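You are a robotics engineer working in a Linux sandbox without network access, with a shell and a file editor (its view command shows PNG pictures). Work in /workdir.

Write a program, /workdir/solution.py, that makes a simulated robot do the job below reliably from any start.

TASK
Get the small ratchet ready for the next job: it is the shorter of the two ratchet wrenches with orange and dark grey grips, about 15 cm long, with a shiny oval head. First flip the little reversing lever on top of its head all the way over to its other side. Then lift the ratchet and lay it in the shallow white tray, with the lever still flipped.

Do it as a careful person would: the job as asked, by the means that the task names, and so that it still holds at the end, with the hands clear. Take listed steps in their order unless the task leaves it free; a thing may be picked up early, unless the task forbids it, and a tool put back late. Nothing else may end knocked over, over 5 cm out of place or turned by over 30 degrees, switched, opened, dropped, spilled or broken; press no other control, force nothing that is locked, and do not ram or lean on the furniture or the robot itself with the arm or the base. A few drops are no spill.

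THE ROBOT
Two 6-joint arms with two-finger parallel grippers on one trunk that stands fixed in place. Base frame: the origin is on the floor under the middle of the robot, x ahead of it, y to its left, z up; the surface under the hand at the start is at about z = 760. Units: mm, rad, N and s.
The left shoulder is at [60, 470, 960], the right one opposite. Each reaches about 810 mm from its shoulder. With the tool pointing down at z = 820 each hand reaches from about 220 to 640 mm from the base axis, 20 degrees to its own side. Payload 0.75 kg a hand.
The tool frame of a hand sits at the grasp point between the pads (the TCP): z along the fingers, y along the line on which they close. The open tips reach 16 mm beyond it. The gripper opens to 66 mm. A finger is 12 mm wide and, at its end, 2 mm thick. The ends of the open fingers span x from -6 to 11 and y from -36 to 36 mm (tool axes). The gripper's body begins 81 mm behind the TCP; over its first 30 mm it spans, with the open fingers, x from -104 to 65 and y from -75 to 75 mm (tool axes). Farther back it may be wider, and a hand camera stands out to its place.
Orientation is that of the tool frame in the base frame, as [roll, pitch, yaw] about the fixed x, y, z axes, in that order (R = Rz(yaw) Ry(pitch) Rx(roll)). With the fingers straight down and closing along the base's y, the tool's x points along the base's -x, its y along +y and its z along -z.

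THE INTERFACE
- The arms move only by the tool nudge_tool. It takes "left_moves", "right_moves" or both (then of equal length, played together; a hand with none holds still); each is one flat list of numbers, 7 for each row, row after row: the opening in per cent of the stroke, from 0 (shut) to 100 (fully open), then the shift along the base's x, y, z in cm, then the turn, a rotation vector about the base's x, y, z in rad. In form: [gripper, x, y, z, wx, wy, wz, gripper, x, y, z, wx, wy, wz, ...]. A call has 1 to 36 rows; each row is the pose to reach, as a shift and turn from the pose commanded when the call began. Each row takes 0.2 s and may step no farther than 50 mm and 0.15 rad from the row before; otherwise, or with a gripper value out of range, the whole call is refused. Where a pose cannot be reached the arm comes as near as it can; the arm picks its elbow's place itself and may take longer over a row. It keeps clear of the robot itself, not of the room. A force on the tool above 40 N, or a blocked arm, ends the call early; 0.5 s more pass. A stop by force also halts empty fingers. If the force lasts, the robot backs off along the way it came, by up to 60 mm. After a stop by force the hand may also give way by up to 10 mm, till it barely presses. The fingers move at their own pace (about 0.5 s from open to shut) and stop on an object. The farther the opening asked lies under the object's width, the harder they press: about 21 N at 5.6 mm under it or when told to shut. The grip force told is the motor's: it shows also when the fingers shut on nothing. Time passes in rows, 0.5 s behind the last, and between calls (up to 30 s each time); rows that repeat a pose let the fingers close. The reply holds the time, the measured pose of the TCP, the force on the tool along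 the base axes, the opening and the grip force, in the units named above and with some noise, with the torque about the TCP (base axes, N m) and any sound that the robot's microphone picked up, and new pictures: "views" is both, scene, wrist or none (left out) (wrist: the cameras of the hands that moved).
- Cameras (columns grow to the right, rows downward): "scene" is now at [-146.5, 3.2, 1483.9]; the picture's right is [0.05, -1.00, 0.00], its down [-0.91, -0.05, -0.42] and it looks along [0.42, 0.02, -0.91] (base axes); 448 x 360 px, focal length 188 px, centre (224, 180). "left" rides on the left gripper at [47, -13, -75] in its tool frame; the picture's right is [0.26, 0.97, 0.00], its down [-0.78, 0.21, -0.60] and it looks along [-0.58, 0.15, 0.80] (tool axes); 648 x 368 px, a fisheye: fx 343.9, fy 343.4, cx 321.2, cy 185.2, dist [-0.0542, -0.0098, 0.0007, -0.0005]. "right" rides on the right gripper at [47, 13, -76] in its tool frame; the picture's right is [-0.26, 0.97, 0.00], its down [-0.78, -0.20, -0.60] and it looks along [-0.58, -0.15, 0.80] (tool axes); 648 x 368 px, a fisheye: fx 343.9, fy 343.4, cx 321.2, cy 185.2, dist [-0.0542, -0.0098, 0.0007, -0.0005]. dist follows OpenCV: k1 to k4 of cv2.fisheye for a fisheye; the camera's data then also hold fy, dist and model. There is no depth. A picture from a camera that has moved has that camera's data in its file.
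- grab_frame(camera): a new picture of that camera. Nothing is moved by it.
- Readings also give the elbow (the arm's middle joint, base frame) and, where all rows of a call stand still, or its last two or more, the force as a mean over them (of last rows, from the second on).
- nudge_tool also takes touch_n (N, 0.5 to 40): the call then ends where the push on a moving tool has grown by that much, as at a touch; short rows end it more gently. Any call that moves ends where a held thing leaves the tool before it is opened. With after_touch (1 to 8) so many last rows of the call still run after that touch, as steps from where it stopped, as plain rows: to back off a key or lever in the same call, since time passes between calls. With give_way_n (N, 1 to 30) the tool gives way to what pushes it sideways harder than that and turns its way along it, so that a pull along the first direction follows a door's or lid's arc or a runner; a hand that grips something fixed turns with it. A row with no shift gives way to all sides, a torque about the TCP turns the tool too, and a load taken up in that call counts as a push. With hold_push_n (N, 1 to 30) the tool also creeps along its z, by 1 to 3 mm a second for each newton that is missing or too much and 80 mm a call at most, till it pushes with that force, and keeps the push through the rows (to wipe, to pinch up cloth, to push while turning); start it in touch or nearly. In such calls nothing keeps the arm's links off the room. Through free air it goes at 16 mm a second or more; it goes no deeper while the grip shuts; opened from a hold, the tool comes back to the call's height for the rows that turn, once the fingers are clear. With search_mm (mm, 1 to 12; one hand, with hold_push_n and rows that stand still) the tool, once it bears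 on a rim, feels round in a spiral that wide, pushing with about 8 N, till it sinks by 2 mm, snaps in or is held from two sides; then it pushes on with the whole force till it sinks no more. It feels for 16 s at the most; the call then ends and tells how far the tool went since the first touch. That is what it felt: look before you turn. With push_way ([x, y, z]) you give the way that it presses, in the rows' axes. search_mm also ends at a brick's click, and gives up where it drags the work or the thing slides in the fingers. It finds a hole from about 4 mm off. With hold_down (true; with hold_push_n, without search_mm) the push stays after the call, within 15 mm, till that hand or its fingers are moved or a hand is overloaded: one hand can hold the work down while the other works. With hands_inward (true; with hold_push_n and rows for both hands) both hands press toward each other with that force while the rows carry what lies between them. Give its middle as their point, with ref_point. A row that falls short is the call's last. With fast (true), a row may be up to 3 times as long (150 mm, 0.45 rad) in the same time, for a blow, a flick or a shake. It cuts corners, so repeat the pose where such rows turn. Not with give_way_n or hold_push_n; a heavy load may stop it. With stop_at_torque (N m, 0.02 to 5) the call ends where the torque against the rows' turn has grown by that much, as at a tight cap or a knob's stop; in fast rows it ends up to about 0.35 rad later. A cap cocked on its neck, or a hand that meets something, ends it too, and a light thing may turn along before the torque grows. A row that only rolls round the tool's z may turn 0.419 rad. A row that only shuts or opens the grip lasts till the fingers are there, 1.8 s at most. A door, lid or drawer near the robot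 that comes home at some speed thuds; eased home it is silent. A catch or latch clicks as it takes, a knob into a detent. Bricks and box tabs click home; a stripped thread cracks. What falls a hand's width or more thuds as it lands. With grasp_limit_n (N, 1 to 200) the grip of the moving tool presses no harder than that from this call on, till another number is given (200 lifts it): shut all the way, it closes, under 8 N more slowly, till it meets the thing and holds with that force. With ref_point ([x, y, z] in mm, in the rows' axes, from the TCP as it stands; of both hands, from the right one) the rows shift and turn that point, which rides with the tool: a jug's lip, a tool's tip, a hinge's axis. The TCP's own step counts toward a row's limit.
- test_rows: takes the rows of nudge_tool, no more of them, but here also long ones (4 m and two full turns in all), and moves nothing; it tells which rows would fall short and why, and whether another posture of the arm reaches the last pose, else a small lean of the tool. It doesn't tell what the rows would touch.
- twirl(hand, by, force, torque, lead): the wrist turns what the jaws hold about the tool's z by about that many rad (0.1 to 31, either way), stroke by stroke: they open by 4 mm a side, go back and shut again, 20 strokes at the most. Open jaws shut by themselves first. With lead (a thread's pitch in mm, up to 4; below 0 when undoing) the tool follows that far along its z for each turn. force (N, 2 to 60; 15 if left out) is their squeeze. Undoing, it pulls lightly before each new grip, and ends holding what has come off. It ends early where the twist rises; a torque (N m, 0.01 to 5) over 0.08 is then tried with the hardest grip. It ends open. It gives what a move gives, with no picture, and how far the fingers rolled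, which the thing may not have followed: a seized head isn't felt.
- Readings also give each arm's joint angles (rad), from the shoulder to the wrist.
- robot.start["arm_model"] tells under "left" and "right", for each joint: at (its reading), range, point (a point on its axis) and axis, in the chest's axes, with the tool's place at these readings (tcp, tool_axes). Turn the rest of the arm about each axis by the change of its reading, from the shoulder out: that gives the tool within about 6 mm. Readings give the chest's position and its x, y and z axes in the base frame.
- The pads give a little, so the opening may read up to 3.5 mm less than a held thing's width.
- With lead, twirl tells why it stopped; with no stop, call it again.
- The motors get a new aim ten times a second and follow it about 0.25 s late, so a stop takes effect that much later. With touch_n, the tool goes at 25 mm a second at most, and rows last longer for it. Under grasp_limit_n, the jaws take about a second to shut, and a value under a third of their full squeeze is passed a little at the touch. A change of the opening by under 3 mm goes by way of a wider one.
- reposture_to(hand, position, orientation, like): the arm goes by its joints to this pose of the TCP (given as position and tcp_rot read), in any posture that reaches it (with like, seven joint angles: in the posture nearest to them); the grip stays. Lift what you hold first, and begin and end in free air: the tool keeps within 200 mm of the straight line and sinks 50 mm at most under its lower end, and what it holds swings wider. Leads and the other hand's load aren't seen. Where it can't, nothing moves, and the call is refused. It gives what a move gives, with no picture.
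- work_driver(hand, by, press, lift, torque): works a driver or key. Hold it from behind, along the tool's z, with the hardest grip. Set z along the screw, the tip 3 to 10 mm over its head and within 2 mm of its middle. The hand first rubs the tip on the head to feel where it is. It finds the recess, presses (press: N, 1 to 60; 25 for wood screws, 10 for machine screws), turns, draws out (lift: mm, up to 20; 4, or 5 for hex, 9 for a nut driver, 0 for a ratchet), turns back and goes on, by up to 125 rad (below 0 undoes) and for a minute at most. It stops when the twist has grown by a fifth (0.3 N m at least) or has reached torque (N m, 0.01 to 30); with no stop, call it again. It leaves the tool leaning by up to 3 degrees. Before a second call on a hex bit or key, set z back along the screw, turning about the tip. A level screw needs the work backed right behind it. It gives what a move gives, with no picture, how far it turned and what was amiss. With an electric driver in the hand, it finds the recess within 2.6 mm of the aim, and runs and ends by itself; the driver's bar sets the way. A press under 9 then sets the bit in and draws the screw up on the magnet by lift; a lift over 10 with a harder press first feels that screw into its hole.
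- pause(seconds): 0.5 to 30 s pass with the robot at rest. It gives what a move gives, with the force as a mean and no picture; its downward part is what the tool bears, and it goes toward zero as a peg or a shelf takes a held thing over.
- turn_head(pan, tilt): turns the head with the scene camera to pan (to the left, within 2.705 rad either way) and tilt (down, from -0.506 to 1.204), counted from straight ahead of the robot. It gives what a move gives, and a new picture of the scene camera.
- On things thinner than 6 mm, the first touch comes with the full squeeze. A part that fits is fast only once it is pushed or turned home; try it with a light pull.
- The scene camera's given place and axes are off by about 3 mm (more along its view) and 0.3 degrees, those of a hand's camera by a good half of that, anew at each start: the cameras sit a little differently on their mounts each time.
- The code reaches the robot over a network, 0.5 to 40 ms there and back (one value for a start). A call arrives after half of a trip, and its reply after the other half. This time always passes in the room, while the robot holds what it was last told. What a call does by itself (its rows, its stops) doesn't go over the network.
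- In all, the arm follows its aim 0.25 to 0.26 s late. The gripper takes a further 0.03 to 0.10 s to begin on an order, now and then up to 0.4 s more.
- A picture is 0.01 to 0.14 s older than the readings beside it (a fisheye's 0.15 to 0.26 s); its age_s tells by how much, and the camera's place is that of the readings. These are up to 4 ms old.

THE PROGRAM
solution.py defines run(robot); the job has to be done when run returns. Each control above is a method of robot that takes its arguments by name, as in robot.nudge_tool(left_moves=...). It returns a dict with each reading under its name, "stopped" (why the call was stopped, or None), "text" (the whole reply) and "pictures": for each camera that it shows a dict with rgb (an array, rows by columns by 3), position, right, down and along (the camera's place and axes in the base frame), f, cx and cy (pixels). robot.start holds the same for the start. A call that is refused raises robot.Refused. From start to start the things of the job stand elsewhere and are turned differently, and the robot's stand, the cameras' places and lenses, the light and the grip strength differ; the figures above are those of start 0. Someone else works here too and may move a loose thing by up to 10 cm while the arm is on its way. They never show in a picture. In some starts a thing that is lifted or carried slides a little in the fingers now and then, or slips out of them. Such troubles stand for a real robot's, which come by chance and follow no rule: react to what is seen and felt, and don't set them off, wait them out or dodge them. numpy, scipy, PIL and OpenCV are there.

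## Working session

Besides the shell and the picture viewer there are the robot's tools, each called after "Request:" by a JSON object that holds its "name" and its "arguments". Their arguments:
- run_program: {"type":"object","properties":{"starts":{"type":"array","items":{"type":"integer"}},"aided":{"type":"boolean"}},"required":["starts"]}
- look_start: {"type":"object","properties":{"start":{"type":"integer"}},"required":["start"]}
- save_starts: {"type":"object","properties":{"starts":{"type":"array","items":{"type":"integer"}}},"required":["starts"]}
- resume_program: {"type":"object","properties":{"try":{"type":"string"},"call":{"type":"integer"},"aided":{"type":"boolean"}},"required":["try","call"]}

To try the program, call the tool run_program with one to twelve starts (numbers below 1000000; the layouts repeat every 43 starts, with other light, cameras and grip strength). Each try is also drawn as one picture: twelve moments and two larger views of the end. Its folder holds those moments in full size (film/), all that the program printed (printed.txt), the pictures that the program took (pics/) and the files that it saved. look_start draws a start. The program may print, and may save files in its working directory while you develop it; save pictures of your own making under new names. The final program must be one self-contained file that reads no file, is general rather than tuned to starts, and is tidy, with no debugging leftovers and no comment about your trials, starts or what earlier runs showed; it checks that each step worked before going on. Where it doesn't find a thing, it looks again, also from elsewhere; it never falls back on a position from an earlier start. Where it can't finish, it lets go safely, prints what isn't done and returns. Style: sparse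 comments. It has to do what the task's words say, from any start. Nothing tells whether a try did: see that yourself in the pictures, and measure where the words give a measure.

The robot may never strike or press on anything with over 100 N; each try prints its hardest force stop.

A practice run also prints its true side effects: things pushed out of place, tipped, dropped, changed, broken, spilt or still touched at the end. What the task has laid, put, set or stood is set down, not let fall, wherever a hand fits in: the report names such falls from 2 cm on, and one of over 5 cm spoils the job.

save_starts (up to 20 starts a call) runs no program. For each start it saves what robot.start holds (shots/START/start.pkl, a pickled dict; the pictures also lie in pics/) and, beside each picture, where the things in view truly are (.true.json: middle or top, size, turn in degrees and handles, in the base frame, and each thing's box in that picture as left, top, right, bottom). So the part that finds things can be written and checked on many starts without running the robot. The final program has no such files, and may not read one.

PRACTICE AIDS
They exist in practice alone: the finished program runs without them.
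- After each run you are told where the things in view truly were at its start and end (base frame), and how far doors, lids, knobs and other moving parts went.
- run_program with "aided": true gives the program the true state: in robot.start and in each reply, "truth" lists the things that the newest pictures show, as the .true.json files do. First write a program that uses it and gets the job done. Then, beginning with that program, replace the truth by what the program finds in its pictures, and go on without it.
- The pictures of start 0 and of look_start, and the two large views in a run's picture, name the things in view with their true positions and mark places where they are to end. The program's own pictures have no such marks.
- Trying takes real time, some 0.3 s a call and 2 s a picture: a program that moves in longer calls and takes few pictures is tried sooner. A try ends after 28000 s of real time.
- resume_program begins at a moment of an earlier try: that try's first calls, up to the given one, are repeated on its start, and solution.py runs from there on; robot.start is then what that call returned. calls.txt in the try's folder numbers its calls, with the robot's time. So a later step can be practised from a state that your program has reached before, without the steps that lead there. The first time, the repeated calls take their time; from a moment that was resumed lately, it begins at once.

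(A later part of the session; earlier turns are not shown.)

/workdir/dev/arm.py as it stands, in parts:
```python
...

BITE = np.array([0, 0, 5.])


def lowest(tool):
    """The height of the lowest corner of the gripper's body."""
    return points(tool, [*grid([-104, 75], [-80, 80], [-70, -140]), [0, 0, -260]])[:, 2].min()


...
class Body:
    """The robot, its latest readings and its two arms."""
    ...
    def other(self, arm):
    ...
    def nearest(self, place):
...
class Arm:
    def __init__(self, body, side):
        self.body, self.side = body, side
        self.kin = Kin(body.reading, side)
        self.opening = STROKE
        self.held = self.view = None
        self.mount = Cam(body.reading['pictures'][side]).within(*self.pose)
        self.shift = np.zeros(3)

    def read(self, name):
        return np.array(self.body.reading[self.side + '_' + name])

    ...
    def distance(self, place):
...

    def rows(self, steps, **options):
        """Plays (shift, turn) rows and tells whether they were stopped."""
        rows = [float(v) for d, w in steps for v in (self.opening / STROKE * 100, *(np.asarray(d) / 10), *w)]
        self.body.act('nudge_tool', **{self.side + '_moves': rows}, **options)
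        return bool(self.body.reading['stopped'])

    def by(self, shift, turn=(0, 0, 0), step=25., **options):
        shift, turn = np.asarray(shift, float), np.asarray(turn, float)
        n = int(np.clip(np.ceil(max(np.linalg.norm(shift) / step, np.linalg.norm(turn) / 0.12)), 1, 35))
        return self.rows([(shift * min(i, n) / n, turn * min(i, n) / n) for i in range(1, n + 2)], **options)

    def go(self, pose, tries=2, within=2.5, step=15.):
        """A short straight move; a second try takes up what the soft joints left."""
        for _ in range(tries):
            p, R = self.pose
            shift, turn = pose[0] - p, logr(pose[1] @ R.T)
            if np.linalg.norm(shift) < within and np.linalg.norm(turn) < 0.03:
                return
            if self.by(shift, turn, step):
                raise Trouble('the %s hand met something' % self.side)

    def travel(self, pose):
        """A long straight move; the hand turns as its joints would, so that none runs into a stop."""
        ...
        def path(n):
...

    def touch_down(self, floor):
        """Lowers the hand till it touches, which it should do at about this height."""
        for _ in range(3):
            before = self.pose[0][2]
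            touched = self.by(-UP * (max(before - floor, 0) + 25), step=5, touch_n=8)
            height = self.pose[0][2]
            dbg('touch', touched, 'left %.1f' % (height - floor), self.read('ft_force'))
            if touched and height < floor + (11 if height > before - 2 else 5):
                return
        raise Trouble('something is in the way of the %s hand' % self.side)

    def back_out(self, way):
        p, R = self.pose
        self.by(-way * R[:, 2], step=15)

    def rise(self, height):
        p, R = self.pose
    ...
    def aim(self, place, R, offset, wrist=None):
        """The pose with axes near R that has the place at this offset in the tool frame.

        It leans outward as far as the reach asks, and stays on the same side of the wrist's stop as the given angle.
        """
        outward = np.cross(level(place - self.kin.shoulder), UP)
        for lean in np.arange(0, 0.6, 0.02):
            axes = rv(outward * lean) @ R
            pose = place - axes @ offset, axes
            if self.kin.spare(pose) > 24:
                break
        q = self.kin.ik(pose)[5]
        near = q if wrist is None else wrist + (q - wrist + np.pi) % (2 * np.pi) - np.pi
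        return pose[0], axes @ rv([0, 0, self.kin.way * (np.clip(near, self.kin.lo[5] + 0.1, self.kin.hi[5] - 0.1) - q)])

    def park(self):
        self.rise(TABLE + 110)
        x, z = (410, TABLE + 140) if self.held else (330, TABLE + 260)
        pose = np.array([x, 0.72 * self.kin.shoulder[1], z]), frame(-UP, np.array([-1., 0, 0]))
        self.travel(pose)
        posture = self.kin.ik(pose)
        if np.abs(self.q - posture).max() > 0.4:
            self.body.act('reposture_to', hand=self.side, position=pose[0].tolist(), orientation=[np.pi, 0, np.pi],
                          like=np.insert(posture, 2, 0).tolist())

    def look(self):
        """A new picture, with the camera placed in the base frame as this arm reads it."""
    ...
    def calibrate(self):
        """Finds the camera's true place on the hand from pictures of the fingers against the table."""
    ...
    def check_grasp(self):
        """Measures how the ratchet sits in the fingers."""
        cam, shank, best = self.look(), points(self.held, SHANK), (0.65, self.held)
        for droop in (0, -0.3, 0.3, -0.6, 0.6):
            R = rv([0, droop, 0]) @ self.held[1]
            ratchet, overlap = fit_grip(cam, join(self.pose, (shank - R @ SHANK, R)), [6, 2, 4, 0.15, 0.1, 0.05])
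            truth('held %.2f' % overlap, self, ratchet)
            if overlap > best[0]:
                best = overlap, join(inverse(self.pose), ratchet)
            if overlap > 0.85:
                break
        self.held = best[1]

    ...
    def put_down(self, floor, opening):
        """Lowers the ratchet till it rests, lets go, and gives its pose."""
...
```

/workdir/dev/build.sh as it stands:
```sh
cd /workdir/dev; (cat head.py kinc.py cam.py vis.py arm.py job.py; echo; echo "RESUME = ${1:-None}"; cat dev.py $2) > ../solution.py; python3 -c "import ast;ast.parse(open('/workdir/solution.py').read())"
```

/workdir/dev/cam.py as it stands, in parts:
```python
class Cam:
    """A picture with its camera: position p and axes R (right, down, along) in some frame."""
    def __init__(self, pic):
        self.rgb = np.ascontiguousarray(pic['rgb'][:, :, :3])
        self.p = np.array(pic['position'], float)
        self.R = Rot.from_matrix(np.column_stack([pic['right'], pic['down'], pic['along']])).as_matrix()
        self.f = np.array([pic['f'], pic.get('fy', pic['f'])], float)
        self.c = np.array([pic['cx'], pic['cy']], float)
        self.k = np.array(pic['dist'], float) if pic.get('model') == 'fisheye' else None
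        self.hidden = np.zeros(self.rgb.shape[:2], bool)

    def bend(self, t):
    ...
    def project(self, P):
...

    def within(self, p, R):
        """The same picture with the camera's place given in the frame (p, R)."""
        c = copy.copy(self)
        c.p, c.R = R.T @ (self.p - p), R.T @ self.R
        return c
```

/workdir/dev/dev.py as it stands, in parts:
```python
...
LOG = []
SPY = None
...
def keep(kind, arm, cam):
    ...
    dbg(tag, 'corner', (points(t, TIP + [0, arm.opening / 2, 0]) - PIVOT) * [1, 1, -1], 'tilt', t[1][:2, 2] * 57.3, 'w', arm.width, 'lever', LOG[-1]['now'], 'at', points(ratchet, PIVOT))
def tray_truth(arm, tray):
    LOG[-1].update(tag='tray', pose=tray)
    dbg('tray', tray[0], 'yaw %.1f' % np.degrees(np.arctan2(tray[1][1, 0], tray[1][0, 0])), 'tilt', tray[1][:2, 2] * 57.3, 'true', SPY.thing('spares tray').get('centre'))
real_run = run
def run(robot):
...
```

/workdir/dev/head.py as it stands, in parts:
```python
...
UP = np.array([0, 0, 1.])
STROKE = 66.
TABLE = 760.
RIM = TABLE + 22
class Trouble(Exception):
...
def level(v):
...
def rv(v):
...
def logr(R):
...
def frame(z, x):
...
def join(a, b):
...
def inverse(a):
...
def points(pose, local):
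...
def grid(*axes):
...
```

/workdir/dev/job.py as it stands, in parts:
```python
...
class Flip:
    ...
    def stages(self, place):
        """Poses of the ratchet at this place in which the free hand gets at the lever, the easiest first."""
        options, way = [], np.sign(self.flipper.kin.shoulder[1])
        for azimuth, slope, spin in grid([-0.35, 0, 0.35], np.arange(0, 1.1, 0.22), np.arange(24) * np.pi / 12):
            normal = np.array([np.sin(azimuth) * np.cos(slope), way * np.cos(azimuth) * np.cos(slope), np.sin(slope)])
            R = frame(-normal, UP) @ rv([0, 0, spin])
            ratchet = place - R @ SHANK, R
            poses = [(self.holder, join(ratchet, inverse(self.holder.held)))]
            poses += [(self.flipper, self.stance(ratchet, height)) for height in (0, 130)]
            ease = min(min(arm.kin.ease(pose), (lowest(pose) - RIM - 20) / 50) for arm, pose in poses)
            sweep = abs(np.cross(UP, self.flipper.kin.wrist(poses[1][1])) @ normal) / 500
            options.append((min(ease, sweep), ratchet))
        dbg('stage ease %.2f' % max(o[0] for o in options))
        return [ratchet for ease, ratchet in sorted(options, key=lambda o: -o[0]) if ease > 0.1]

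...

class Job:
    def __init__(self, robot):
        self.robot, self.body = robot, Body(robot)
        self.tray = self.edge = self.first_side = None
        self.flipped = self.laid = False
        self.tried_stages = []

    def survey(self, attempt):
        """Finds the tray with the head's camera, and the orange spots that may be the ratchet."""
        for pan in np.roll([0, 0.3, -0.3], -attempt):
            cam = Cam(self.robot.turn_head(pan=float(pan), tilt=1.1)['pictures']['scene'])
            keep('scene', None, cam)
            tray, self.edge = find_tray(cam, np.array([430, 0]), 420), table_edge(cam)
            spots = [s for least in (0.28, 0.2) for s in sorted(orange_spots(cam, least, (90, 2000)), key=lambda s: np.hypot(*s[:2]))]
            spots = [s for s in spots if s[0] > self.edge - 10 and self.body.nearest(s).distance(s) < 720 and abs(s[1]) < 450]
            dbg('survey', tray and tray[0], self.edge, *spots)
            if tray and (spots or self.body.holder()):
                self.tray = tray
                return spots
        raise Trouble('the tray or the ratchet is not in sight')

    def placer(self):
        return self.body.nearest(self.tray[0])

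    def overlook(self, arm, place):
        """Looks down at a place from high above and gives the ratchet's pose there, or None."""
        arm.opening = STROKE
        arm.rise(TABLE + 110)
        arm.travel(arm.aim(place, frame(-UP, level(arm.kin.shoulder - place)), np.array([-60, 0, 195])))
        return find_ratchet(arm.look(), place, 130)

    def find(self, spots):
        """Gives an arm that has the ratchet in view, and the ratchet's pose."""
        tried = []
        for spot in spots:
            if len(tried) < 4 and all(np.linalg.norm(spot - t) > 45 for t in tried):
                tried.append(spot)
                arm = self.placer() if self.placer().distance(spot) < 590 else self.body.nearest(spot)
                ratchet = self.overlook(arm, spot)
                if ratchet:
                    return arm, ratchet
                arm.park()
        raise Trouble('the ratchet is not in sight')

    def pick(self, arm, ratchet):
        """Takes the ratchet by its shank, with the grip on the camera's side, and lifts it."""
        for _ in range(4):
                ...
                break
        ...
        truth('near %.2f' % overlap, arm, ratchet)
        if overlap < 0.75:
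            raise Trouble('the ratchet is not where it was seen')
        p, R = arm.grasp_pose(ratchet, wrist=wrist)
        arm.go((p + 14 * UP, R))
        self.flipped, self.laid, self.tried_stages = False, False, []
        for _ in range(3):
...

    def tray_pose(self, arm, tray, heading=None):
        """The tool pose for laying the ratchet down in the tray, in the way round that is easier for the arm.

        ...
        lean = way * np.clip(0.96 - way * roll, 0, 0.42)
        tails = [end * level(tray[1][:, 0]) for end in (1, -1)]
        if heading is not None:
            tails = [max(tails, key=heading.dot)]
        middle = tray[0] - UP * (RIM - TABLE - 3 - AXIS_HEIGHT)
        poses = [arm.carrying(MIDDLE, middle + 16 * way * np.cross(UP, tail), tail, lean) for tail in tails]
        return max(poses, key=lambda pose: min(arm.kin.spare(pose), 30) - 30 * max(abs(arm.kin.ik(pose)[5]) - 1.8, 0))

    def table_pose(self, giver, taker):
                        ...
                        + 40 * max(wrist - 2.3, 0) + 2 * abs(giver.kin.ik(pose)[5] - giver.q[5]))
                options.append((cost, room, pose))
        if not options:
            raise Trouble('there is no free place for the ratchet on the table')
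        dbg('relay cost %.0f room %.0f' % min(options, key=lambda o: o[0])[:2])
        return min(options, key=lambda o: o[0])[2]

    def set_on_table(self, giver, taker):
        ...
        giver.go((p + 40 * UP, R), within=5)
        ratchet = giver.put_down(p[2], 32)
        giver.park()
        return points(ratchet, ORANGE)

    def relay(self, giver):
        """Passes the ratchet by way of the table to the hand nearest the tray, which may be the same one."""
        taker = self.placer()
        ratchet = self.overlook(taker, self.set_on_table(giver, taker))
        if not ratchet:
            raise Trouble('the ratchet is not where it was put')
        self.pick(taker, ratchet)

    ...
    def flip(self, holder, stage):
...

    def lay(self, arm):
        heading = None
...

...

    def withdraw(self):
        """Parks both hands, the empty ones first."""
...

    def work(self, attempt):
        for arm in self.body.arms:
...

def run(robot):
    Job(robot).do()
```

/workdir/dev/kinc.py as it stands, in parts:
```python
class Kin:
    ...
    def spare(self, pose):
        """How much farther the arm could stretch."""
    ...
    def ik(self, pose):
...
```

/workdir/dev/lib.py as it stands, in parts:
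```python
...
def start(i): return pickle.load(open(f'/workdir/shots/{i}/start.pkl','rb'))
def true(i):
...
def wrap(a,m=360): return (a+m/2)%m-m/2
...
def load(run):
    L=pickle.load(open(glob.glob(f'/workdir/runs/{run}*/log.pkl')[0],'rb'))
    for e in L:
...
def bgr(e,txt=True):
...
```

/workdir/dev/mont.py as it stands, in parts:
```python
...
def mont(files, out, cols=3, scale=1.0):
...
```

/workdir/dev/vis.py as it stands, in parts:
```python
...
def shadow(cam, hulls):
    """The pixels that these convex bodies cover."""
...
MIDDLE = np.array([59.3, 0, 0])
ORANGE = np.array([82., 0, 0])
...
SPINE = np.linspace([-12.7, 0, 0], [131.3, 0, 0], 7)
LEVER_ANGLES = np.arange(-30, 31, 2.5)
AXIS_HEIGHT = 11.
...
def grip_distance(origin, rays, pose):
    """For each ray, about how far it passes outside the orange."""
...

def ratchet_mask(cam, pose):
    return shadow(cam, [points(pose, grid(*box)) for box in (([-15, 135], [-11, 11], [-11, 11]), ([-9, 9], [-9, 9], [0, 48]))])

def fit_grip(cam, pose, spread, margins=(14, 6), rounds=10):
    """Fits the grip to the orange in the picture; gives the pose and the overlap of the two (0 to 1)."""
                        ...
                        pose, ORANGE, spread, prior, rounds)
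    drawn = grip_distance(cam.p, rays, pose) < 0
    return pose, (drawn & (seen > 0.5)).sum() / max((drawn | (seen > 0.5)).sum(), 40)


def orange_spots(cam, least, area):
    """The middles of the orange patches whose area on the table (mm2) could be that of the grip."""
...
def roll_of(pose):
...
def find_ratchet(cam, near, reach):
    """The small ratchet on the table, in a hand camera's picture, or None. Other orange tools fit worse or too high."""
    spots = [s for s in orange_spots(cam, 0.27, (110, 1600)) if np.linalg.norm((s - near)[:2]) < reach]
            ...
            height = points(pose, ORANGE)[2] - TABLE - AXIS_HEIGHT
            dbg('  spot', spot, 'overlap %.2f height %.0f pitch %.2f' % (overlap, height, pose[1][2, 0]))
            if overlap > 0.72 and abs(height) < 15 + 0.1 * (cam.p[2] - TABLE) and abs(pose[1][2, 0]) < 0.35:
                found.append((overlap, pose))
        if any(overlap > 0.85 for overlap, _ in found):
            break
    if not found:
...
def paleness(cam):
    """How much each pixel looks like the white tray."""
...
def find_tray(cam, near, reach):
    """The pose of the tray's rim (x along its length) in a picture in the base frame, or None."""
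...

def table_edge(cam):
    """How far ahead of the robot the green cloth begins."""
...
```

```bash
cd /workdir/dev; cp vis.py old/vis_021.py; cp arm.py old/arm_021.py; cp job.py old/job_021.py
python3 - <<'E'
s=open('vis.py').read()
s=s.replace("""    drawn = grip_distance(cam.p, rays, pose) < 0
    return pose, (drawn & (seen > 0.5)).sum() / max((drawn | (seen > 0.5)).sum(), 40)
""","""    off = grip_distance(cam.p, rays, pose)
    agree = ((off < 0) & (seen > 0.5)).sum()
    differ = (((off < 0) != (seen > 0.5)) & (np.abs(off) > 0.3 + pixel / 2)).sum()
    return pose, agree / max(agree + differ, 40)
""")
s=s.replace("""            dbg('  spot', spot, 'overlap %.2f height %.0f pitch %.2f' % (overlap, height, pose[1][2, 0]))
            if overlap > 0.72 and abs(height) < 15 + 0.1 * (cam.p[2] - TABLE) and abs(pose[1][2, 0]) < 0.35:
                found.append((overlap, pose))
        if any(overlap > 0.85 for overlap, _ in found):
""","""            lying = abs(height) < 15 + 0.1 * (cam.p[2] - TABLE) and abs(pose[1][2, 0]) < 0.35
            dbg('  spot', spot, 'overlap %.2f height %.0f pitch %.2f seen %.2f' % (overlap, height, pose[1][2, 0], cam.shows(points(pose, GRIP)).mean()))
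            if overlap > 0.86 and lying and cam.shows(points(pose, GRIP)).mean() > 0.75:
                found.append((overlap, pose))
        if any(overlap > 0.92 for overlap, _ in found):
""")
s=s.replace("""LEVER_ANGLES =""","""GRIP = np.linspace([61, 0, 0], [130, 0, 0], 24)
LEVER_ANGLES =""")
s=s.replace("Other orange tools fit worse or too high.","Other orange tools fit worse.")
i=s.index('def table_edge')
s=s[:i]+'''def match_rim(cam, tray, reach):
    """The tray near the given pose in a hand camera's picture, or None. Edges count where they have white on their inner side."""
    mm, best = 1.5, (-np.inf,)
    s = np.arange(-round((reach + 115) / mm), round((reach + 115) / mm) + 1) * mm
    shifts = grid(*[np.flatnonzero(np.abs(s) <= reach) - len(s) // 2] * 2)
    layers = np.dstack([np.log(cv2.GaussianBlur(cam.rgb.astype('f4'), (0, 0), 1.2) + 15), paleness(cam)])
    for yaw in np.arange(-5, 6) * 0.035:
        R = tray[1] @ rv(UP * yaw)
        P = points((tray[0], R), grid(s, s, [0])).reshape(len(s), len(s), 3)
        flat = cv2.remap(layers, cam.project(P).astype('f4'), None, cv2.INTER_LINEAR)
        known = ndi.minimum_filter(cam.shows(P), 5)
        sides = []
        for axis, half, length in ((0, 95, 90), (1, 55, 170)):
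            step = ndi.uniform_filter1d(np.gradient(flat[..., :3], mm, axis=axis), 9, 1 - axis)
            edge = ndi.maximum_filter1d(np.minimum(np.linalg.norm(step, axis=2) / 0.12, 1), 3, axis)
            for way in (1, -1):
                white = np.roll(ndi.uniform_filter1d(flat[..., 3], 5, axis), 7 * way, axis)
                sums = [ndi.uniform_filter1d(v.astype('f4'), round(length / mm), 1 - axis) * length
                        for v in (known, known * edge * white)]
                sides.append((sums, np.eye(2)[axis] * way * half / mm))
        for size in (0.94, 0.97, 1, 1.03, 1.06):
            seen, fit = np.array([[v[tuple(np.round(shifts + offset * size).astype(int).T + len(s) // 2)] for v in sums]
                                  for sums, offset in sides]).transpose(1, 0, 2)
            gain = (fit - 0.5 * seen).sum(0)
            k = gain.argmax()
            if gain[k] > best[0]:
                best = gain[k], seen[:, k], fit[:, k], cam.p + (tray[0] + R[:, :2] @ shifts[k] * mm - cam.p) / size, R
    _, seen, fit, p, R = best
    dbg('rim', seen, fit / (seen + 1e-3), p - tray[0])
    good = (fit > 0.65 * seen) & (seen > 20)
    return (p, R) if good[:2].any() and good[2:].all() else None


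'''+s[i:]
open('vis.py','w').write(s)
s=open('cam.py').read()
s=s.replace('''    def within(self''','''    def shows(self, P):
        """Which of these points lie in the picture and aren't hidden."""
        uv = self.project(P)
        return ndi.map_coordinates(~self.hidden, [uv[..., 1], uv[..., 0]], order=0)

    def within(self''')
open('cam.py','w').write(s)
E
cat > t15.py <<'E'
exec(open('lib.py').read())
np.set_printoptions(precision=1)
import os
def dbg(*a): 
    global last; last=a
ims=[]
for run in sorted(os.listdir('/workdir/runs')):
    if not os.path.exists(f'/workdir/runs/{run}/log.pkl') or run<(sys.argv[1] if len(sys.argv)>1 else '019'): continue
    L=load(run); tray=None; k=0; prev=None
    for e in L:
        c=e['cam']
        if e['kind']=='scene': tray=find_tray(c,np.array([430,0]),420); continue
        if e['held'] is not None and (e.get('tag')=='tray' or prev=='tray'):
            c.hidden=c.hidden|ratchet_mask(c,join(e['tool'],e['held']))
        elif not (e['held'] is None and e['opening']>60 and tray and c.shows(points(tray,grid([-80,80],[-45,45],[0]))).mean()>.7):
            prev=e.get('tag'); continue
        prev=e.get('tag'); k+=1
        if k>5: continue
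        t0=time.time(); f=match_rim(c,tray,30)
        np.set_printoptions(precision=2)
        print(run,e['n'],bool(f),last[1].round(),last[2],last[3].round(),'t %.2f'%(time.time()-t0),'yaw',f and round(np.degrees(logr(f[1]@tray[1].T)[2])),end=' | false: ')
        fs=[d for d in ([50,0,0],[-50,0,0],[90,0,0],[-90,0,0],[0,50,0],[0,-50,0],[0,90,0],[0,-90,0],[45,45,0],[-45,45,0]) if (g:=match_rim(c,(points(tray,d),tray[1]),30)) and np.linalg.norm(g[0]-(f or tray)[0])>12]
        print(fs)
        im=bgr(e); 
        for pose,col in ((tray,(0,0,255)),(f,(255,255,0))):
            if pose:
                P=np.concatenate([np.linspace(a,b,12) for a,b in (([95,55,0],[95,-55,0]),([95,-55,0],[-95,-55,0]),([-95,-55,0],[-95,55,0]),([-95,55,0],[95,55,0]))])
                cv2.polylines(im,[c.project(points(pose,P)).astype('i4')],True,col,1)
        ims.append(cv2.resize(im,None,fx=.6,fy=.6,interpolation=cv2.INTER_AREA))
mont(ims,'../tmp/m.png',5)
E
python3 t15.py
```

```text
019_start0 77 True [ 0. 22. 62. 60.] [0.   1.   0.99 0.99] [ -5. -21.  -6.] t 0.13 yaw 4 | false: []
019_start0 79 True [ 0. 33. 45. 48.] [0.   0.99 0.99 0.99] [  3. -16.  -9.] t 0.12 yaw -4 | false: [[-50, 0, 0]]
019_start0 87 True [ 90.  90. 170. 170.] [0.97 1.   0.99 1.  ] [  1. -21. -13.] t 0.12 yaw 2 | false: []
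019_start11 82 False [42.  0. 54.  0.] [0.99 0.   0.96 0.  ] [-10.   5. -11.] t 0.12 yaw None | false: []
019_start11 84 True [38.  0. 41. 39.] [0.98 0.   0.97 0.91] [ 3. -2. -9.] t 0.13 yaw 6 | false: []
019_start11 92 True [ 90.  90.  35. 170.] [0.94 0.89 0.9  0.99] [-23.   7.   6.] t 0.13 yaw -4 | false: [[0, 90, 0], [45, 45, 0], [-45, 45, 0]]
019_start2 5 True [ 63.  81. 129. 162.] [0.99 0.96 0.99 0.75] [ 5.  9. -8.] t 0.13 yaw 2 | false: [[50, 0, 0]]
019_start2 78 False [ 0. 16. 48. 48.] [0.   0.97 0.96 0.95] [ -0.  -2. -12.] t 0.12 yaw None | false: []
019_start2 80 True [ 0. 28. 42. 41.] [0.   0.99 0.98 0.99] [-0.  3. -9.] t 0.12 yaw 2 | false: []
019_start2 89 True [ 90.  90. 170. 170.] [0.94 0.99 0.99 0.99] [  3.   8. -14.] t 0.12 yaw 2 | false: [[-50, 0, 0]]
021_start22 88 True [ 0. 21. 54. 59.] [0. 1. 1. 1.] [  8.  -5. -13.] t 0.13 yaw 6 | false: []
021_start22 90 False [ 0. 39. 18. 69.] [0.   0.96 1.   1.  ] [  3. -10. -10.] t 0.12 yaw None | false: [[-50, 0, 0]]
021_start22 98 True [ 90.  74. 126. 170.] [0.54 1.   0.84 0.95] [  8.  -6. -14.] t 0.12 yaw 4 | false: []
021_start22 111 True [ 90.  90. 158. 170.] [0.89 1.   1.   0.92] [13.  0.  0.] t 0.12 yaw 4 | false: [[-50, 0, 0], [0, 50, 0], [0, 90, 0], [-45, 45, 0]]
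021_start22 113 True [90.  0. 87. 89.] [0.76 0.   0.98 1.  ] [  6. -23.  -8.] t 0.12 yaw 2 | false: []
021_start3 74 False [18.  0. 60. 57.] [0.99 0.   0.99 0.98] [  6. -18.  -6.] t 0.12 yaw None | false: []
021_start3 76 False [0. 0. 0. 0.] [0. 0. 0. 0.] [-43. -35. -10.] t 0.12 yaw None | false: []
021_start3 85 True [22.  0. 60. 50.] [0.94 0.   1.   0.99] [  3. -16.  -6.] t 0.13 yaw 2 | false: []
021_start3 87 False [0. 0. 0. 0.] [0. 0. 0. 0.] [-44. -36.  -9.] t 0.13 yaw None | false: []
021_start3 96 True [28.  0. 62. 45.] [0.95 0.   1.   0.98] [  5. -14.  -5.] t 0.14 yaw 0 | false: []
021_start35 74 False [18.  0. 60. 57.] [0.99 0.   0.99 0.98] [  6. -18.  -6.] t 0.15 yaw None | false: []
021_start35 76 False [0. 0. 0. 0.] [0. 0. 0. 0.] [-43. -35. -10.] t 0.14 yaw None | false: []
021_start35 85 True [22.  0. 60. 50.] [0.94 0.   1.   0.99] [  3. -16.  -6.] t 0.13 yaw 2 | false: []
021_start35 87 False [0. 0. 0. 0.] [0. 0. 0. 0.] [-44. -36.  -9.] t 0.13 yaw None | false: []
021_start35 96 True [28.  0. 62. 45.] [0.95 0.   1.   0.98] [  5. -14.  -5.] t 0.14 yaw 0 | false: []
021_start4 71 True [ 52.  90. 105. 170.] [0.98 0.88 1.   0.99] [-12.  14. -16.] t 0.12 yaw 0 | false: []
021_start4 135 False [20.  0. 57. 50.] [0.99 0.   0.98 1.  ] [-13.   1.  -6.] t 0.13 yaw None | false: []
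021_start4 137 True [26.  0. 38. 50.] [0.98 0.   1.   0.99] [-15.  19.  -5.] t 0.14 yaw 10 | false: []
021_start4 145 False [ 90.  90. 170. 170.] [0.83 0.82 0.99 0.65] [-22.   6.  -0.] t 0.13 yaw None | false: [[50, 0, 0]]
```

View /workdir/tmp/m.png

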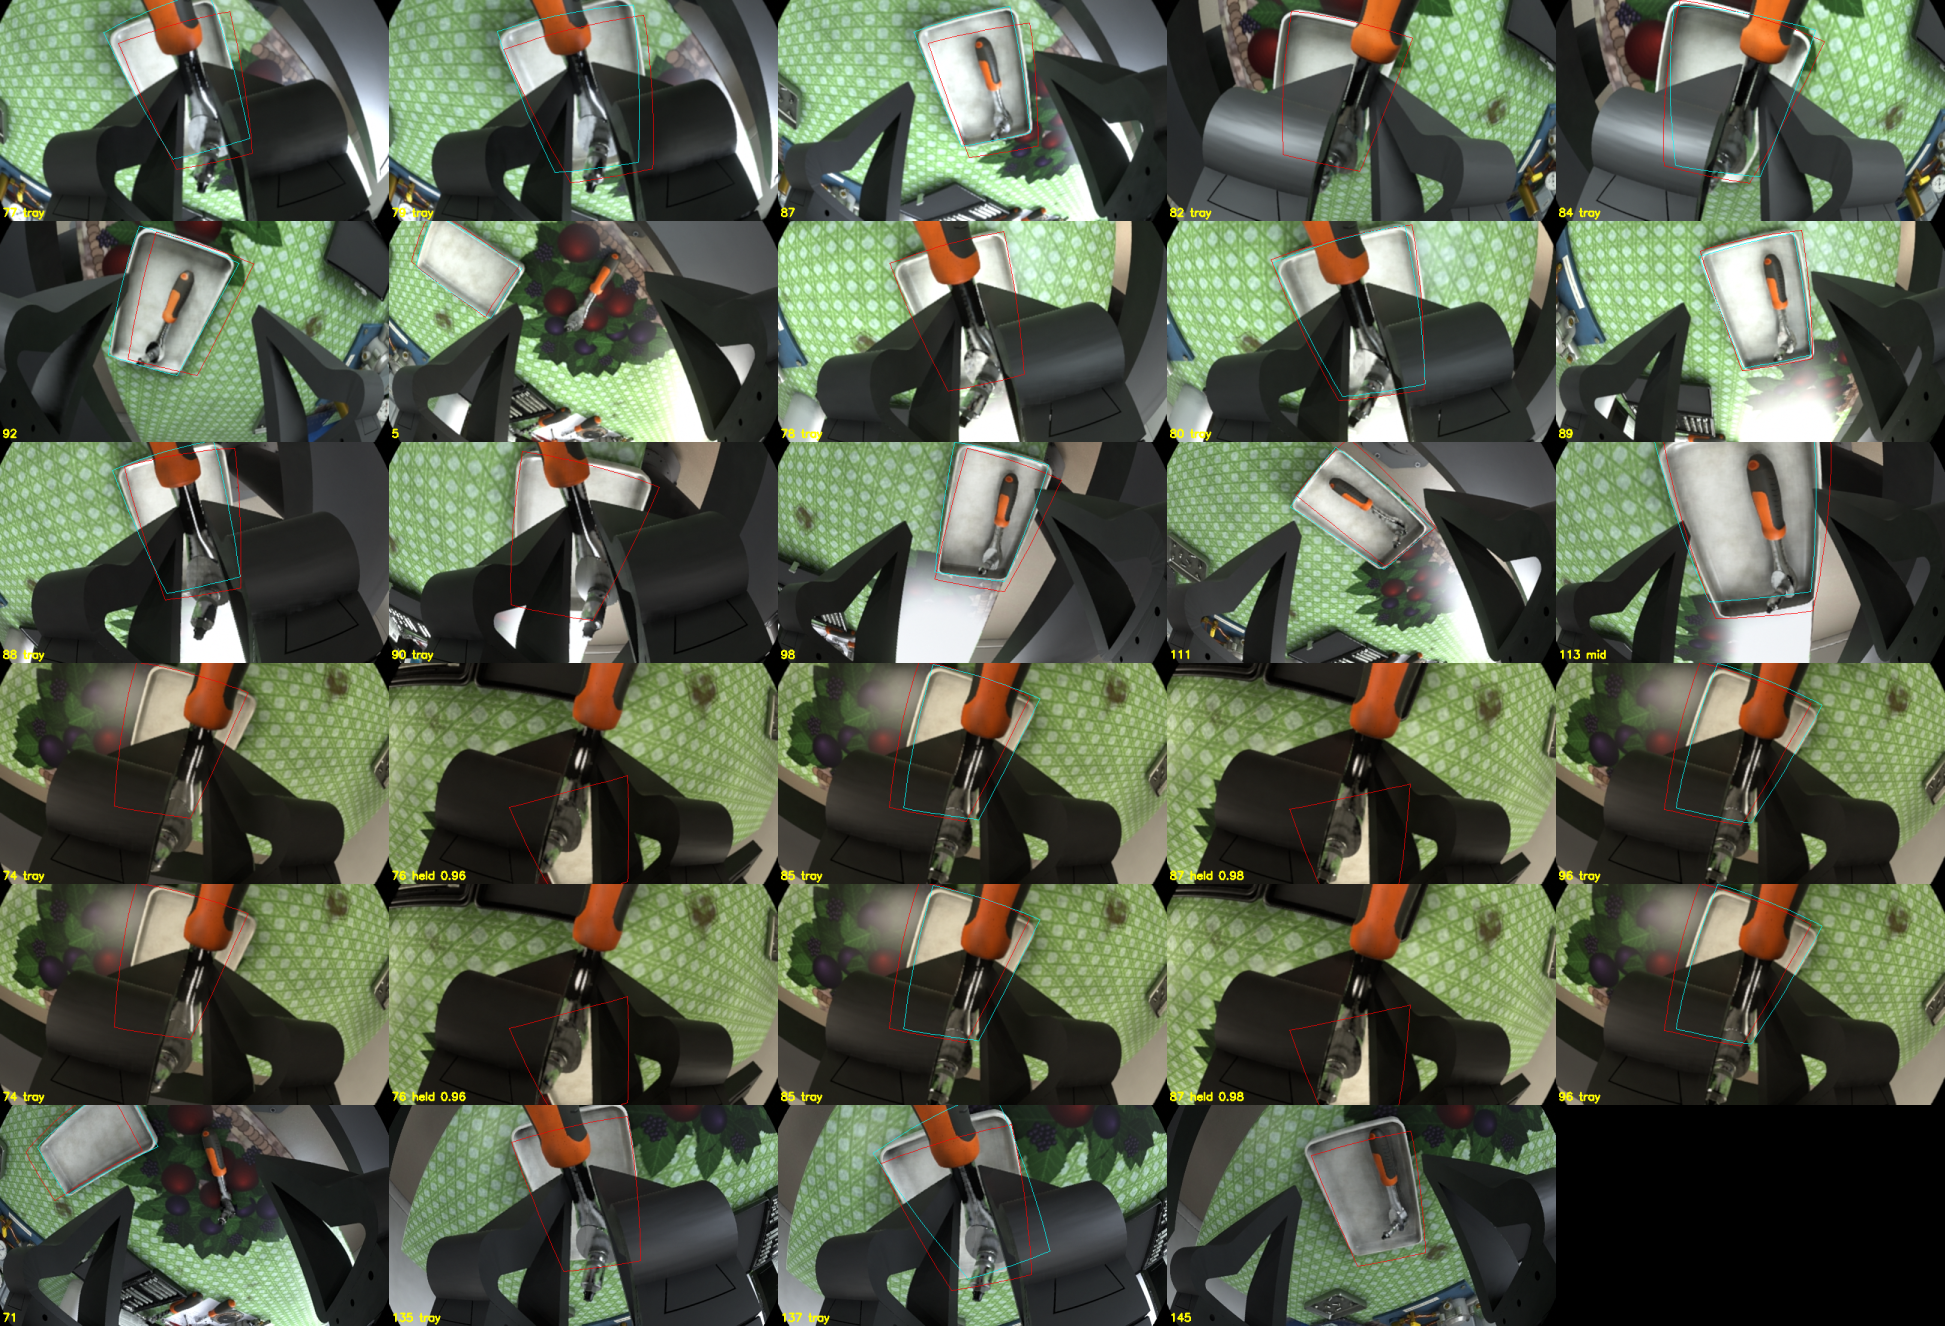

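```bash
cd /workdir/dev; cat > t16.py <<'E'
exec(open('lib.py').read())
import os
np.set_printoptions(precision=1)
E=[]
for i in range(46):
    s=start(i); r,t=true(i); f=find_tray(Cam(s['pictures']['scene']),np.array([430,0]),420)
    if not f: print(i,'none'); continue
    d=f[0]-t['centre']; E.append([d[0],d[1],wrap(np.degrees(np.arctan2(f[1][1,0],f[1][0,0]))-t['yaw'],180)])
E=np.array(E); print('head',E.mean(0),E.std(0),np.abs(E).max(0))
A=[]
for run in sorted(os.listdir('/workdir/runs')):
    if not os.path.exists(f'/workdir/runs/{run}/log.pkl') or run<'016': continue
    for e in load(run+'/'):
        r=[x for x in e['truth'] if x['name']=='small ratchet']
        if r and e['held'] is not None and e['tool'][1][2,2]<-.9 and e['tool'][0][2]<860 and e.get('tag','')[:6]!='held 0.0':
            pose=join(e['tool'],e['held']); d=points(pose,MIDDLE)-r[0]['centre']
            ye=wrap(np.degrees(np.arctan2(pose[1][1,0],pose[1][0,0]))-r[0]['yaw'])
            print(run,e['n'],e['side'],e['tool'][0],d,'yaw %.1f'%ye)
E
sed -i "s#runs/{run}\*/log.pkl')\[0\]#runs/{run}/log.pkl')[0]#" lib.py; python3 t16.py | awk 'NR<60'
```

```text
head [1.5 2.7 0.3] [4.4 4.6 0.8] [10.2 14.5  2.4]
016_start1 16 left [407.5  75.6 837. ] [-3.4  3.5 -0.5] yaw -1.2
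016_start1 38 right [315.3   8.  836.1] [ 2.  -4.7 -0.5] yaw 1.4
016_start1 94 right [ 422.5 -182.7  845.1] [ 0.9 -1.9 -1.9] yaw 1.8
017_start1 16 left [407.5  75.6 837. ] [-3.4  3.5 -0.5] yaw -1.2
017_start1 38 right [315.3   8.  836.1] [ 2.  -4.7 -0.5] yaw 1.4
017_start1 94 right [ 422.5 -182.7  845.1] [ 0.9 -1.9 -1.9] yaw 1.8
017_start1 99 right [ 443.1 -100.3  781.3] [ 1.3 -3.1 -0.5] yaw 1.0
017_start1 101 right [ 442.8 -100.6  781.4] [ 0.9 -3.4 -0.4] yaw 1.0
018_start1 16 left [407.5  75.6 837. ] [-3.4  3.5 -0.5] yaw -1.2
018_start1 38 right [315.3   8.  836.1] [ 2.  -4.7 -0.5] yaw 1.4
018_start1 94 right [ 422.5 -182.7  845.1] [ 0.9 -1.9 -1.9] yaw 1.8
019_start0 17 right [266.9  87.6 833.2] [  4.   -1.1 -10.6] yaw 2.4
019_start0 79 right [ 281.8 -183.6  854.9] [ 1.8 -3.  -6.9] yaw 2.3
019_start11 17 left [468.3 148.9 835.5] [-0.4  3.4 -3.9] yaw -0.4
019_start11 84 left [340.   52.2 850.7] [ 0.9  3.3 -4.2] yaw -1.3
019_start2 15 right [304.6  26.9 834.1] [-0.5  3.6 -0.9] yaw 2.5
019_start2 80 right [ 403.  -239.3  854. ] [-0.1  3.4 -3.3] yaw 1.8
020_start12 25 right [348.5  24.  838.4] [ 1.8 -6.3 -0.6] yaw 0.9
020_start35 34 left [344.5  98.4 835. ] [-5.5 -0.4 -0. ] yaw 3.0
020_start35 188 left [311.6  96.6 834.9] [1.8 1.1 5.5] yaw 0.4
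021_start22 28 left [505.9  38.7 836.6] [-0.3 -4.2  0.3] yaw 2.2
021_start22 51 right [414.1  48.1 838.6] [-0.3  4.9  0.1] yaw 1.9
021_start22 90 right [ 305.6 -193.8  859.8] [ 4.1  4.  -2.7] yaw 1.2
021_start22 122 right [286.1 -92.1 835.9] [ 1.4  5.9 -4.5] yaw 3.6
021_start22 159 right [ 302.5 -206.6  852. ] [ 2.4  5.3 -5.2] yaw 3.6
021_start3 25 left [295.9 167.2 835.6] [-4.2 -6.4 -0.7] yaw 3.4
021_start3 47 right [276.4  38.3 833.1] [ 1.4 -2.5 -1.7] yaw -3.4
021_start3 87 right [369.4 -47.1 849.6] [ 2.  -2.  -3.1] yaw -2.4
021_start35 23 left [345.3  97.6 835. ] [-2.  -1.6 -0.2] yaw -1.0
021_start35 76 left [501.6  12.2 851.2] [-0.  -2.8 -0.4] yaw -2.5
021_start35 87 left [508.   18.5 845.2] [-0.7 -2.6 -0.5] yaw -3.7
021_start35 98 left [515.8  27.5 843. ] [-1.3 -2.2  1. ] yaw -3.5
021_start35 109 left [517.   30.6 845.4] [-0.2 -2.4  1.7] yaw -4.7
021_start35 120 left [517.5  28.8 845.1] [-0.7 -2.2  0.8] yaw -4.8
021_start35 131 left [517.8  33.3 838.3] [-1.4 -1.3  0.9] yaw -5.0
021_start35 142 left [518.2  32.3 845. ] [ 2.3 -1.4  1.6] yaw -5.2
021_start35 153 left [519.   28.5 845.9] [-1.  -1.8  0.2] yaw -4.4
021_start4 26 left [472.9  76.9 834.7] [ 4.2  5.5 -4.7] yaw 3.1
021_start4 82 right [351.7  -2.1 834.7] [-2.8  1.5  0.7] yaw 1.9
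021_start4 137 right [ 365.  -148.7  858. ] [-1.8 -0.1 -1. ] yaw 1.5
```

```bash
cd /workdir/dev
python3 - <<'E'
s=open('vis.py').read()
i,j=s.index('def match_rim'),s.index('def table_edge')
s=s[:i]+s[j:]
i,j=s.index('def ratchet_mask'),s.index('def fit_grip')
s=s[:i]+s[j:]
open('vis.py','w').write(s)

s=open('cam.py').read()
s=s.replace("""        self.c = np.array([pic['cx'], pic['cy']], float)
        self.k = np.array(pic['dist'], float) if pic.get('model') == 'fisheye' else None
""","""        self.k = np.array(pic['dist'], float) if pic.get('model') == 'fisheye' else None
        self.c = np.array([pic['cx'], pic['cy']], float) - (0.5 if self.k is None else 0)
""")
open('cam.py','w').write(s)

s=open('arm.py').read()
s=s.replace('''BITE = np.array([0, 0, 5.])


def lowest(tool):
    """The height of the lowest corner of the gripper's body."""
    return points(tool, [*grid([-104, 75], [-80, 80], [-70, -140]), [0, 0, -260]])[:, 2].min()
''','''BITE = np.array([0, 0, 5.])
GRIPPER = np.vstack([grid([-104, 75], [-80, 80], [-70, -140]), [[0, 0, -260], [0, 0, 16]]])
''')
s=s.replace("""        self.shift = np.zeros(3)

""","""        self.shift = np.zeros(3)
        self.reserve = 28.

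""",1)
s=s.replace('''        return bool(self.body.reading['stopped'])

    def by''','''        return bool(self.body.reading['stopped'])

    def blocked(self):
        """Near full stretch the joints' friction reads as a large force, so later poses keep the arm more bent."""
        if self.kin.spare(self.pose) < 60:
            self.reserve = min(self.reserve + 10, 60)
        return Trouble('the %s hand was stopped' % self.side)

    def by''')
s=s.replace("raise Trouble('the %s hand met something' % self.side)","raise self.blocked()")
i,j=s.index('    def touch_down'),s.index('    def back_out')
s=s[:i]+'''    def touch_down(self, floor):
        """Lowers the hand till it touches, which it should do at about this height. Friction can feign a touch."""
        stalls = 0
        for _ in range(12):
            before = self.pose[0][2]
            touched = self.by(-UP * (max(before - floor, 0) + 25), step=5, touch_n=8 + 3 * stalls)
            height = self.pose[0][2]
            stalls = stalls + 1 if height > before - 2 else 0
            dbg('touch', touched, 'left %.1f' % (height - floor), self.read('ft_force'))
            if touched and height < floor + (11 if stalls > 1 else 5):
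                return
            if stalls > 3 or height < floor - 30:
                break
        raise Trouble('the %s hand does not come down where it should' % self.side)

'''+s[j:]
s=s.replace("""            if self.kin.spare(pose) > 24:
""","""            if self.kin.spare(pose) > self.reserve + np.clip((pose[0][2] - RIM - 20) / 4, 0, 20):
""")
s=s.replace("(0.65, self.held)","(0.75, self.held)").replace("if overlap > 0.85:","if overlap > 0.92:")
s=s.replace('''    def rows(self''','''    def outline(self):
        """Convex bodies that enclose the gripper and what it holds."""
        bodies = [GRIPPER] + ([points(self.held, grid([-15, 135], [-11, 11], [-11, 11]))] if self.held else [])
        return [points(self.pose, P) for P in bodies]

    def rows(self''')
open('arm.py','w').write(s)

s=open('job.py').read()
s=s.replace("(lowest(pose) - RIM - 20) / 50)","(points(pose, GRIPPER)[:, 2].min() - RIM - 20) / 50)")
i,j=s.index('class Job:'),s.index('    def pick(')
s=s[:i]+'''class Job:
    def __init__(self, robot):
        self.robot, self.body = robot, Body(robot)
        self.tray = self.edge = self.first_side = self.put = None
        self.flipped = self.laid = False
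        self.tried_stages, self.searches = [], 0

    def survey(self):
        """Finds the tray and the table's edge with the head's camera, and gives its picture."""
        for pan in np.roll([0, 0.3, -0.3], -self.searches):
            cam = Cam(self.robot.turn_head(pan=float(pan), tilt=1.1)['pictures']['scene'])
            cam.hidden = shadow(cam, [body for arm in self.body.arms for body in arm.outline()])
            keep('scene', None, cam)
            tray = find_tray(cam, np.array([430, 0]), 420)
            if tray:
                self.tray, self.edge = tray, table_edge(cam)
                tray_truth(self.tray)
                return cam
        raise Trouble('the tray is not in sight')

    def placer(self):
        return self.body.nearest(self.tray[0])

    def overlook(self, arm, place):
        """Looks down at a place from high above and gives the ratchet's pose there, or None."""
        turn = rv(UP * (0, 0.5, -0.5)[self.searches % 3])
        arm.opening = STROKE
        arm.rise(TABLE + 110)
        arm.travel(arm.aim(place, turn @ frame(-UP, level(arm.kin.shoulder - place)), np.array([-60, 0, 195])))
        return find_ratchet(arm.look(), place, 150)

    def likely_places(self, scene):
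        """Where the ratchet was put, the orange spots from near to far, and after a vain search the table's whole front."""
        spots = [(s[0] + doubt, s) for least, doubt in ((0.28, 0), (0.2, 50)) for s in orange_spots(scene, least, (70, 2000))]
        places = [points(self.put, ORANGE)] if self.put else []
        places += [s for _, s in sorted(spots, key=lambda s: s[0]) if -10 < s[0] - self.edge < 300 + 50 * min(self.searches, 2)]
        if self.searches:
            places += list(grid(self.edge + np.array([60, 150, 240]), [0, 130, -130, 260, -260], [TABLE + AXIS_HEIGHT]))
        dbg('places', self.edge, *places[:6])
        return [p for p in places if self.body.nearest(p).distance(p) < 720 and abs(p[1]) < 450]

    def find(self, scene):
        """Gives an arm that has the ratchet in view, and the ratchet's pose."""
        tried = []
        for place in self.likely_places(scene):
            if all(np.linalg.norm(place - t) > 35 for t in tried):
                tried.append(place)
                arm = self.placer() if self.placer().distance(place) < 590 else self.body.nearest(place)
                self.body.other(arm).park()
                ratchet = self.overlook(arm, place)
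                if ratchet:
                    return arm, ratchet
        self.searches += 1
        raise Trouble('the ratchet is not in sight')

'''+s[j:]
s=s.replace("""        if overlap < 0.75:
""","""        if overlap < 0.86:
""")
s=s.replace("self.flipped, self.laid, self.tried_stages = False, False, []","self.flipped, self.laid, self.put, self.tried_stages = False, False, None, []")
s=s.replace('''    def tray_pose(self, arm, tray, heading=None):''','''    def tray_pose(self, arm, heading=None):''')
s=s.replace("level(tray[1][:, 0]) for end","level(self.tray[1][:, 0]) for end").replace("middle = tray[0] - UP","middle = self.tray[0] - UP").replace("middle + 16 * way","middle + 12 * way")
s=s.replace("options.append((cost, room, pose))","options.append((cost, pose))").replace("""        dbg('relay cost %.0f room %.0f' % min(options, key=lambda o: o[0])[:2])
        return min(options, key=lambda o: o[0])[2]""","""        dbg('relay cost %.0f' % min(options, key=lambda o: o[0])[0])
        return min(options, key=lambda o: o[0])[1]""")
s=s.replace("""        ratchet = giver.put_down(p[2], 32)
        giver.park()
        return points(ratchet, ORANGE)
""","""        self.put = giver.put_down(p[2], 32)
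        giver.park()
""")
s=s.replace("""        ratchet = self.overlook(taker, self.set_on_table(giver, taker))
""","""        self.set_on_table(giver, taker)
        ratchet = self.overlook(taker, points(self.put, ORANGE))
""")
i,j=s.index('    def lay('),s.index('    def withdraw')
s=s[:i]+'''    def serves(self, arm):
        return arm is self.placer() or arm.kin.spare(self.tray_pose(arm)) > arm.reserve - 10

    def lay(self, arm):
        """Hovers high enough for the head to see the tray once more, then lays the ratchet down in it."""
        p, R = self.tray_pose(arm)
        arm.travel(arm.aim(p + 150 * UP, R, np.zeros(3)))
        self.survey()
        if not self.serves(arm):
            raise Trouble('the tray is now out of reach')
        p, R = self.tray_pose(arm, R[:, 0])
        arm.travel(arm.aim(p + 70 * UP, R, np.zeros(3)))
        arm.check_grasp()
        p, R = arm.aim(*self.tray_pose(arm, R[:, 0]), np.zeros(3))
        arm.go((p + 40 * UP, R), 3)
        self.put, self.laid = arm.put_down(p[2], 24), True

    def in_tray(self, cam, ratchet):
        """Whether both ends of the ratchet lie within the tray, best judged in the one picture that shows both."""
        tray, grip = find_tray(cam, self.tray[0], 30), points(ratchet, ORANGE)
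        ends = points(ratchet, SPINE[::6]) + (grip - cam.p) * (RIM - 8 - grip[2]) / (grip[2] - cam.p[2])
        if not tray or abs(tray[1][:, 0] @ self.tray[1][:, 0]) < 0.985:
            tray = self.tray
            if np.abs(ends - points(self.put, SPINE[::6])).max() < 35:
                ends = points(self.put, SPINE[::6])
        dbg('in tray', tray is self.tray, points(inverse(tray), ends).ravel(), 'roll %.0f' % np.degrees(roll_of(ratchet)))
        return (np.abs(points(inverse(tray), ends)[:, :2]) < [95, 48]).all()

'''+s[j:]
i,j=s.index('    def work('),s.index('def run(')
s=s[:i]+'''    def work(self):
        """Goes on from the state that things are in, and tells whether the job is seen to be done."""
        self.withdraw()
        for arm in self.body.arms:
            if not arm.shift.any() and not arm.held:
                arm.calibrate()
        scene = self.survey()
        if not self.body.holder():
            arm, ratchet = self.find(scene)
            if self.laid and self.in_tray(arm.view, ratchet):
                return True
            self.pick(arm, ratchet)
        for _ in range(3):
            holder = self.body.holder()
            if self.serves(holder):
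                stage = not self.flipped and self.stage(holder)
                if stage:
                    self.flip(holder, stage)
                if self.flipped:
                    self.lay(holder)
                    return False
            self.relay(holder)
        raise Trouble('no grasp serves for both lever and tray')

    def attempt(self, step, *arguments):
        try:
            return step(*arguments)
        except (Trouble, self.robot.Refused) as trouble:
            print('Trouble:', trouble)

    def do(self):
        done = any(self.attempt(self.work) for _ in range(12))
        holder = self.body.holder()
        if holder:
            self.attempt(self.set_on_table, holder, holder)
        self.attempt(self.withdraw)
        if not done:
            print('Not done:', 'making sure that the ratchet lies in the tray' if self.laid else
                  'laying the ratchet in the tray' if self.flipped else 'flipping the lever, laying the ratchet in the tray')


'''+s[j:]
open('job.py','w').write(s)

s=open('arm.py').read()
s=s.replace("""        self.travel(pose)
        posture = self.kin.ik(pose)
""","""        posture = self.kin.ik(pose)
        if np.abs(self.q - posture).max() > 0.1:
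            self.travel(pose)
""")
open('arm.py','w').write(s)

s=open('dev.py').read()
i,j=s.index('def tray_truth'),s.index('real_run = run')
s=s[:i]+'''def tray_truth(tray):
    LOG[-1].update(tag='tray', pose=tray)
    dbg('tray', tray[0], 'yaw %.1f' % np.degrees(np.arctan2(tray[1][1, 0], tray[1][0, 0])), 'true', [x['centre'] for x in SPY.truth if x['name'] == 'spares tray' and 'centre' in x])
'''+s[j:]
open('dev.py','w').write(s)
E
grep -n "lowest\|ratchet_mask\|tray_pose" *.py | grep -v "^job_old\|^arm_old\|^vis_old\|^t1"; cat t7.py; python3 t16.py | head -1; OMP_NUM_THREADS=1 python3 t8.py | awk '/NONE|<<<</ || NF==1'
```

```text
job.py:231:    def tray_pose(self, arm, heading=None):
job.py:302:        return arm is self.placer() or arm.kin.spare(self.tray_pose(arm)) > arm.reserve - 10
job.py:306:        p, R = self.tray_pose(arm)
job.py:311:        p, R = self.tray_pose(arm, R[:, 0])
job.py:314:        p, R = arm.aim(*self.tray_pose(arm, R[:, 0]), np.zeros(3))
t7.py:16:        tp=job.tray_pose(arm,job.tray)
exec(open('lib.py').read())
for f in ('arm','job'): exec(open(f+'.py').read())
def dbg(*a): print('   ',*a,end='')
class Rb: pass
ROLL=float(sys.argv[1]) if len(sys.argv)>1 else -.46
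for i in list(range(43)):
    s=start(i); r,t=true(i); rb=Rb(); rb.start=s; job=Job(rb); cam=Cam(s['pictures']['scene']); job.edge=table_edge(cam)
    job.tray=(np.r_[t['centre'][:2],RIM],rv([0,0,np.radians(t['yaw'])])); a=np.radians(r['yaw'])
    R=rv([0,0,a])@rv([ROLL,0,0]); rat=np.array(r['centre'])-R@MIDDLE,R; spot=points(rat,ORANGE)
    arm=job.placer() if job.placer().distance(spot)<590 else job.body.nearest(spot)
    print(i,end=' '); t0=time.time()
    for k in range(3):
        g=arm.grasp_pose(rat); arm.held=join(inverse(g),rat)
        v=arm.grasp_pose(rat,[-65,0,60],arm.kin.ik(g)[5])
        print(arm.side,'lean %d/%d'%(np.degrees(np.arccos(-g[1][2,2])),np.degrees(np.arccos(-v[1][2,2]))),'ease %.2f'%arm.kin.ease(g),'hr %d'%np.degrees(hand_roll(arm.held)),end=' ')
        tp=job.tray_pose(arm,job.tray)
        if arm.kin.spare(tp)>12:
            L=join(inverse(job.tray),join(tp,arm.held))
            print('tray ease %.2f roll %d sock %d'%(arm.kin.ease(tp),np.degrees(roll_of(L)),abs(points(L,[0,0,48])[1])),end=''); break
        pose=job.table_pose(arm,job.placer()); rat=join(pose,arm.held); print('',points(rat,SHANK)[:2].round(),end=' '); arm=job.placer()
        R=frame(UP,rat[1][:,0])@rv([ROLL,0,0]); rat=points(rat,SHANK)-R@SHANK,R
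    job.stage(arm); print(' %.1fs'%(time.time()-t0))
head [-1.4  0.9  0.2] [4.4 4.5 0.8] [12.7 12.7  2.3]
s16r NONE dist 376
s17r dist 444 yawerr 4 roll -7 tilt 28 ov 0.88 <<<<
s21l dist 382 yawerr 1 roll -13 tilt 28 ov 0.92 <<<<
s21r NONE dist 416
s31l NONE dist 412
s44l NONE dist 383
0.8170890746178565
```

```bash
cd /workdir/dev; sed -i 's/job.tray_pose(arm,job.tray)/job.tray_pose(arm)/' t7.py; sh build.sh && grep -n "def work" -A12 job.py | head -20; python3 -m pyflakes ../solution.py 2>/dev/null | head
```

```text
337:    def work(self):
338-        """Goes on from the state that things are in, and tells whether the job is seen to be done."""
339-        self.withdraw()
340-        for arm in self.body.arms:
341-            if not arm.shift.any() and not arm.held:
342-                arm.calibrate()
343-        scene = self.survey()
344-        if not self.body.holder():
345-            arm, ratchet = self.find(scene)
346-            if self.laid and self.in_tray(arm.view, ratchet):
347-                return True
348-            self.pick(arm, ratchet)
349-        for _ in range(3):
```

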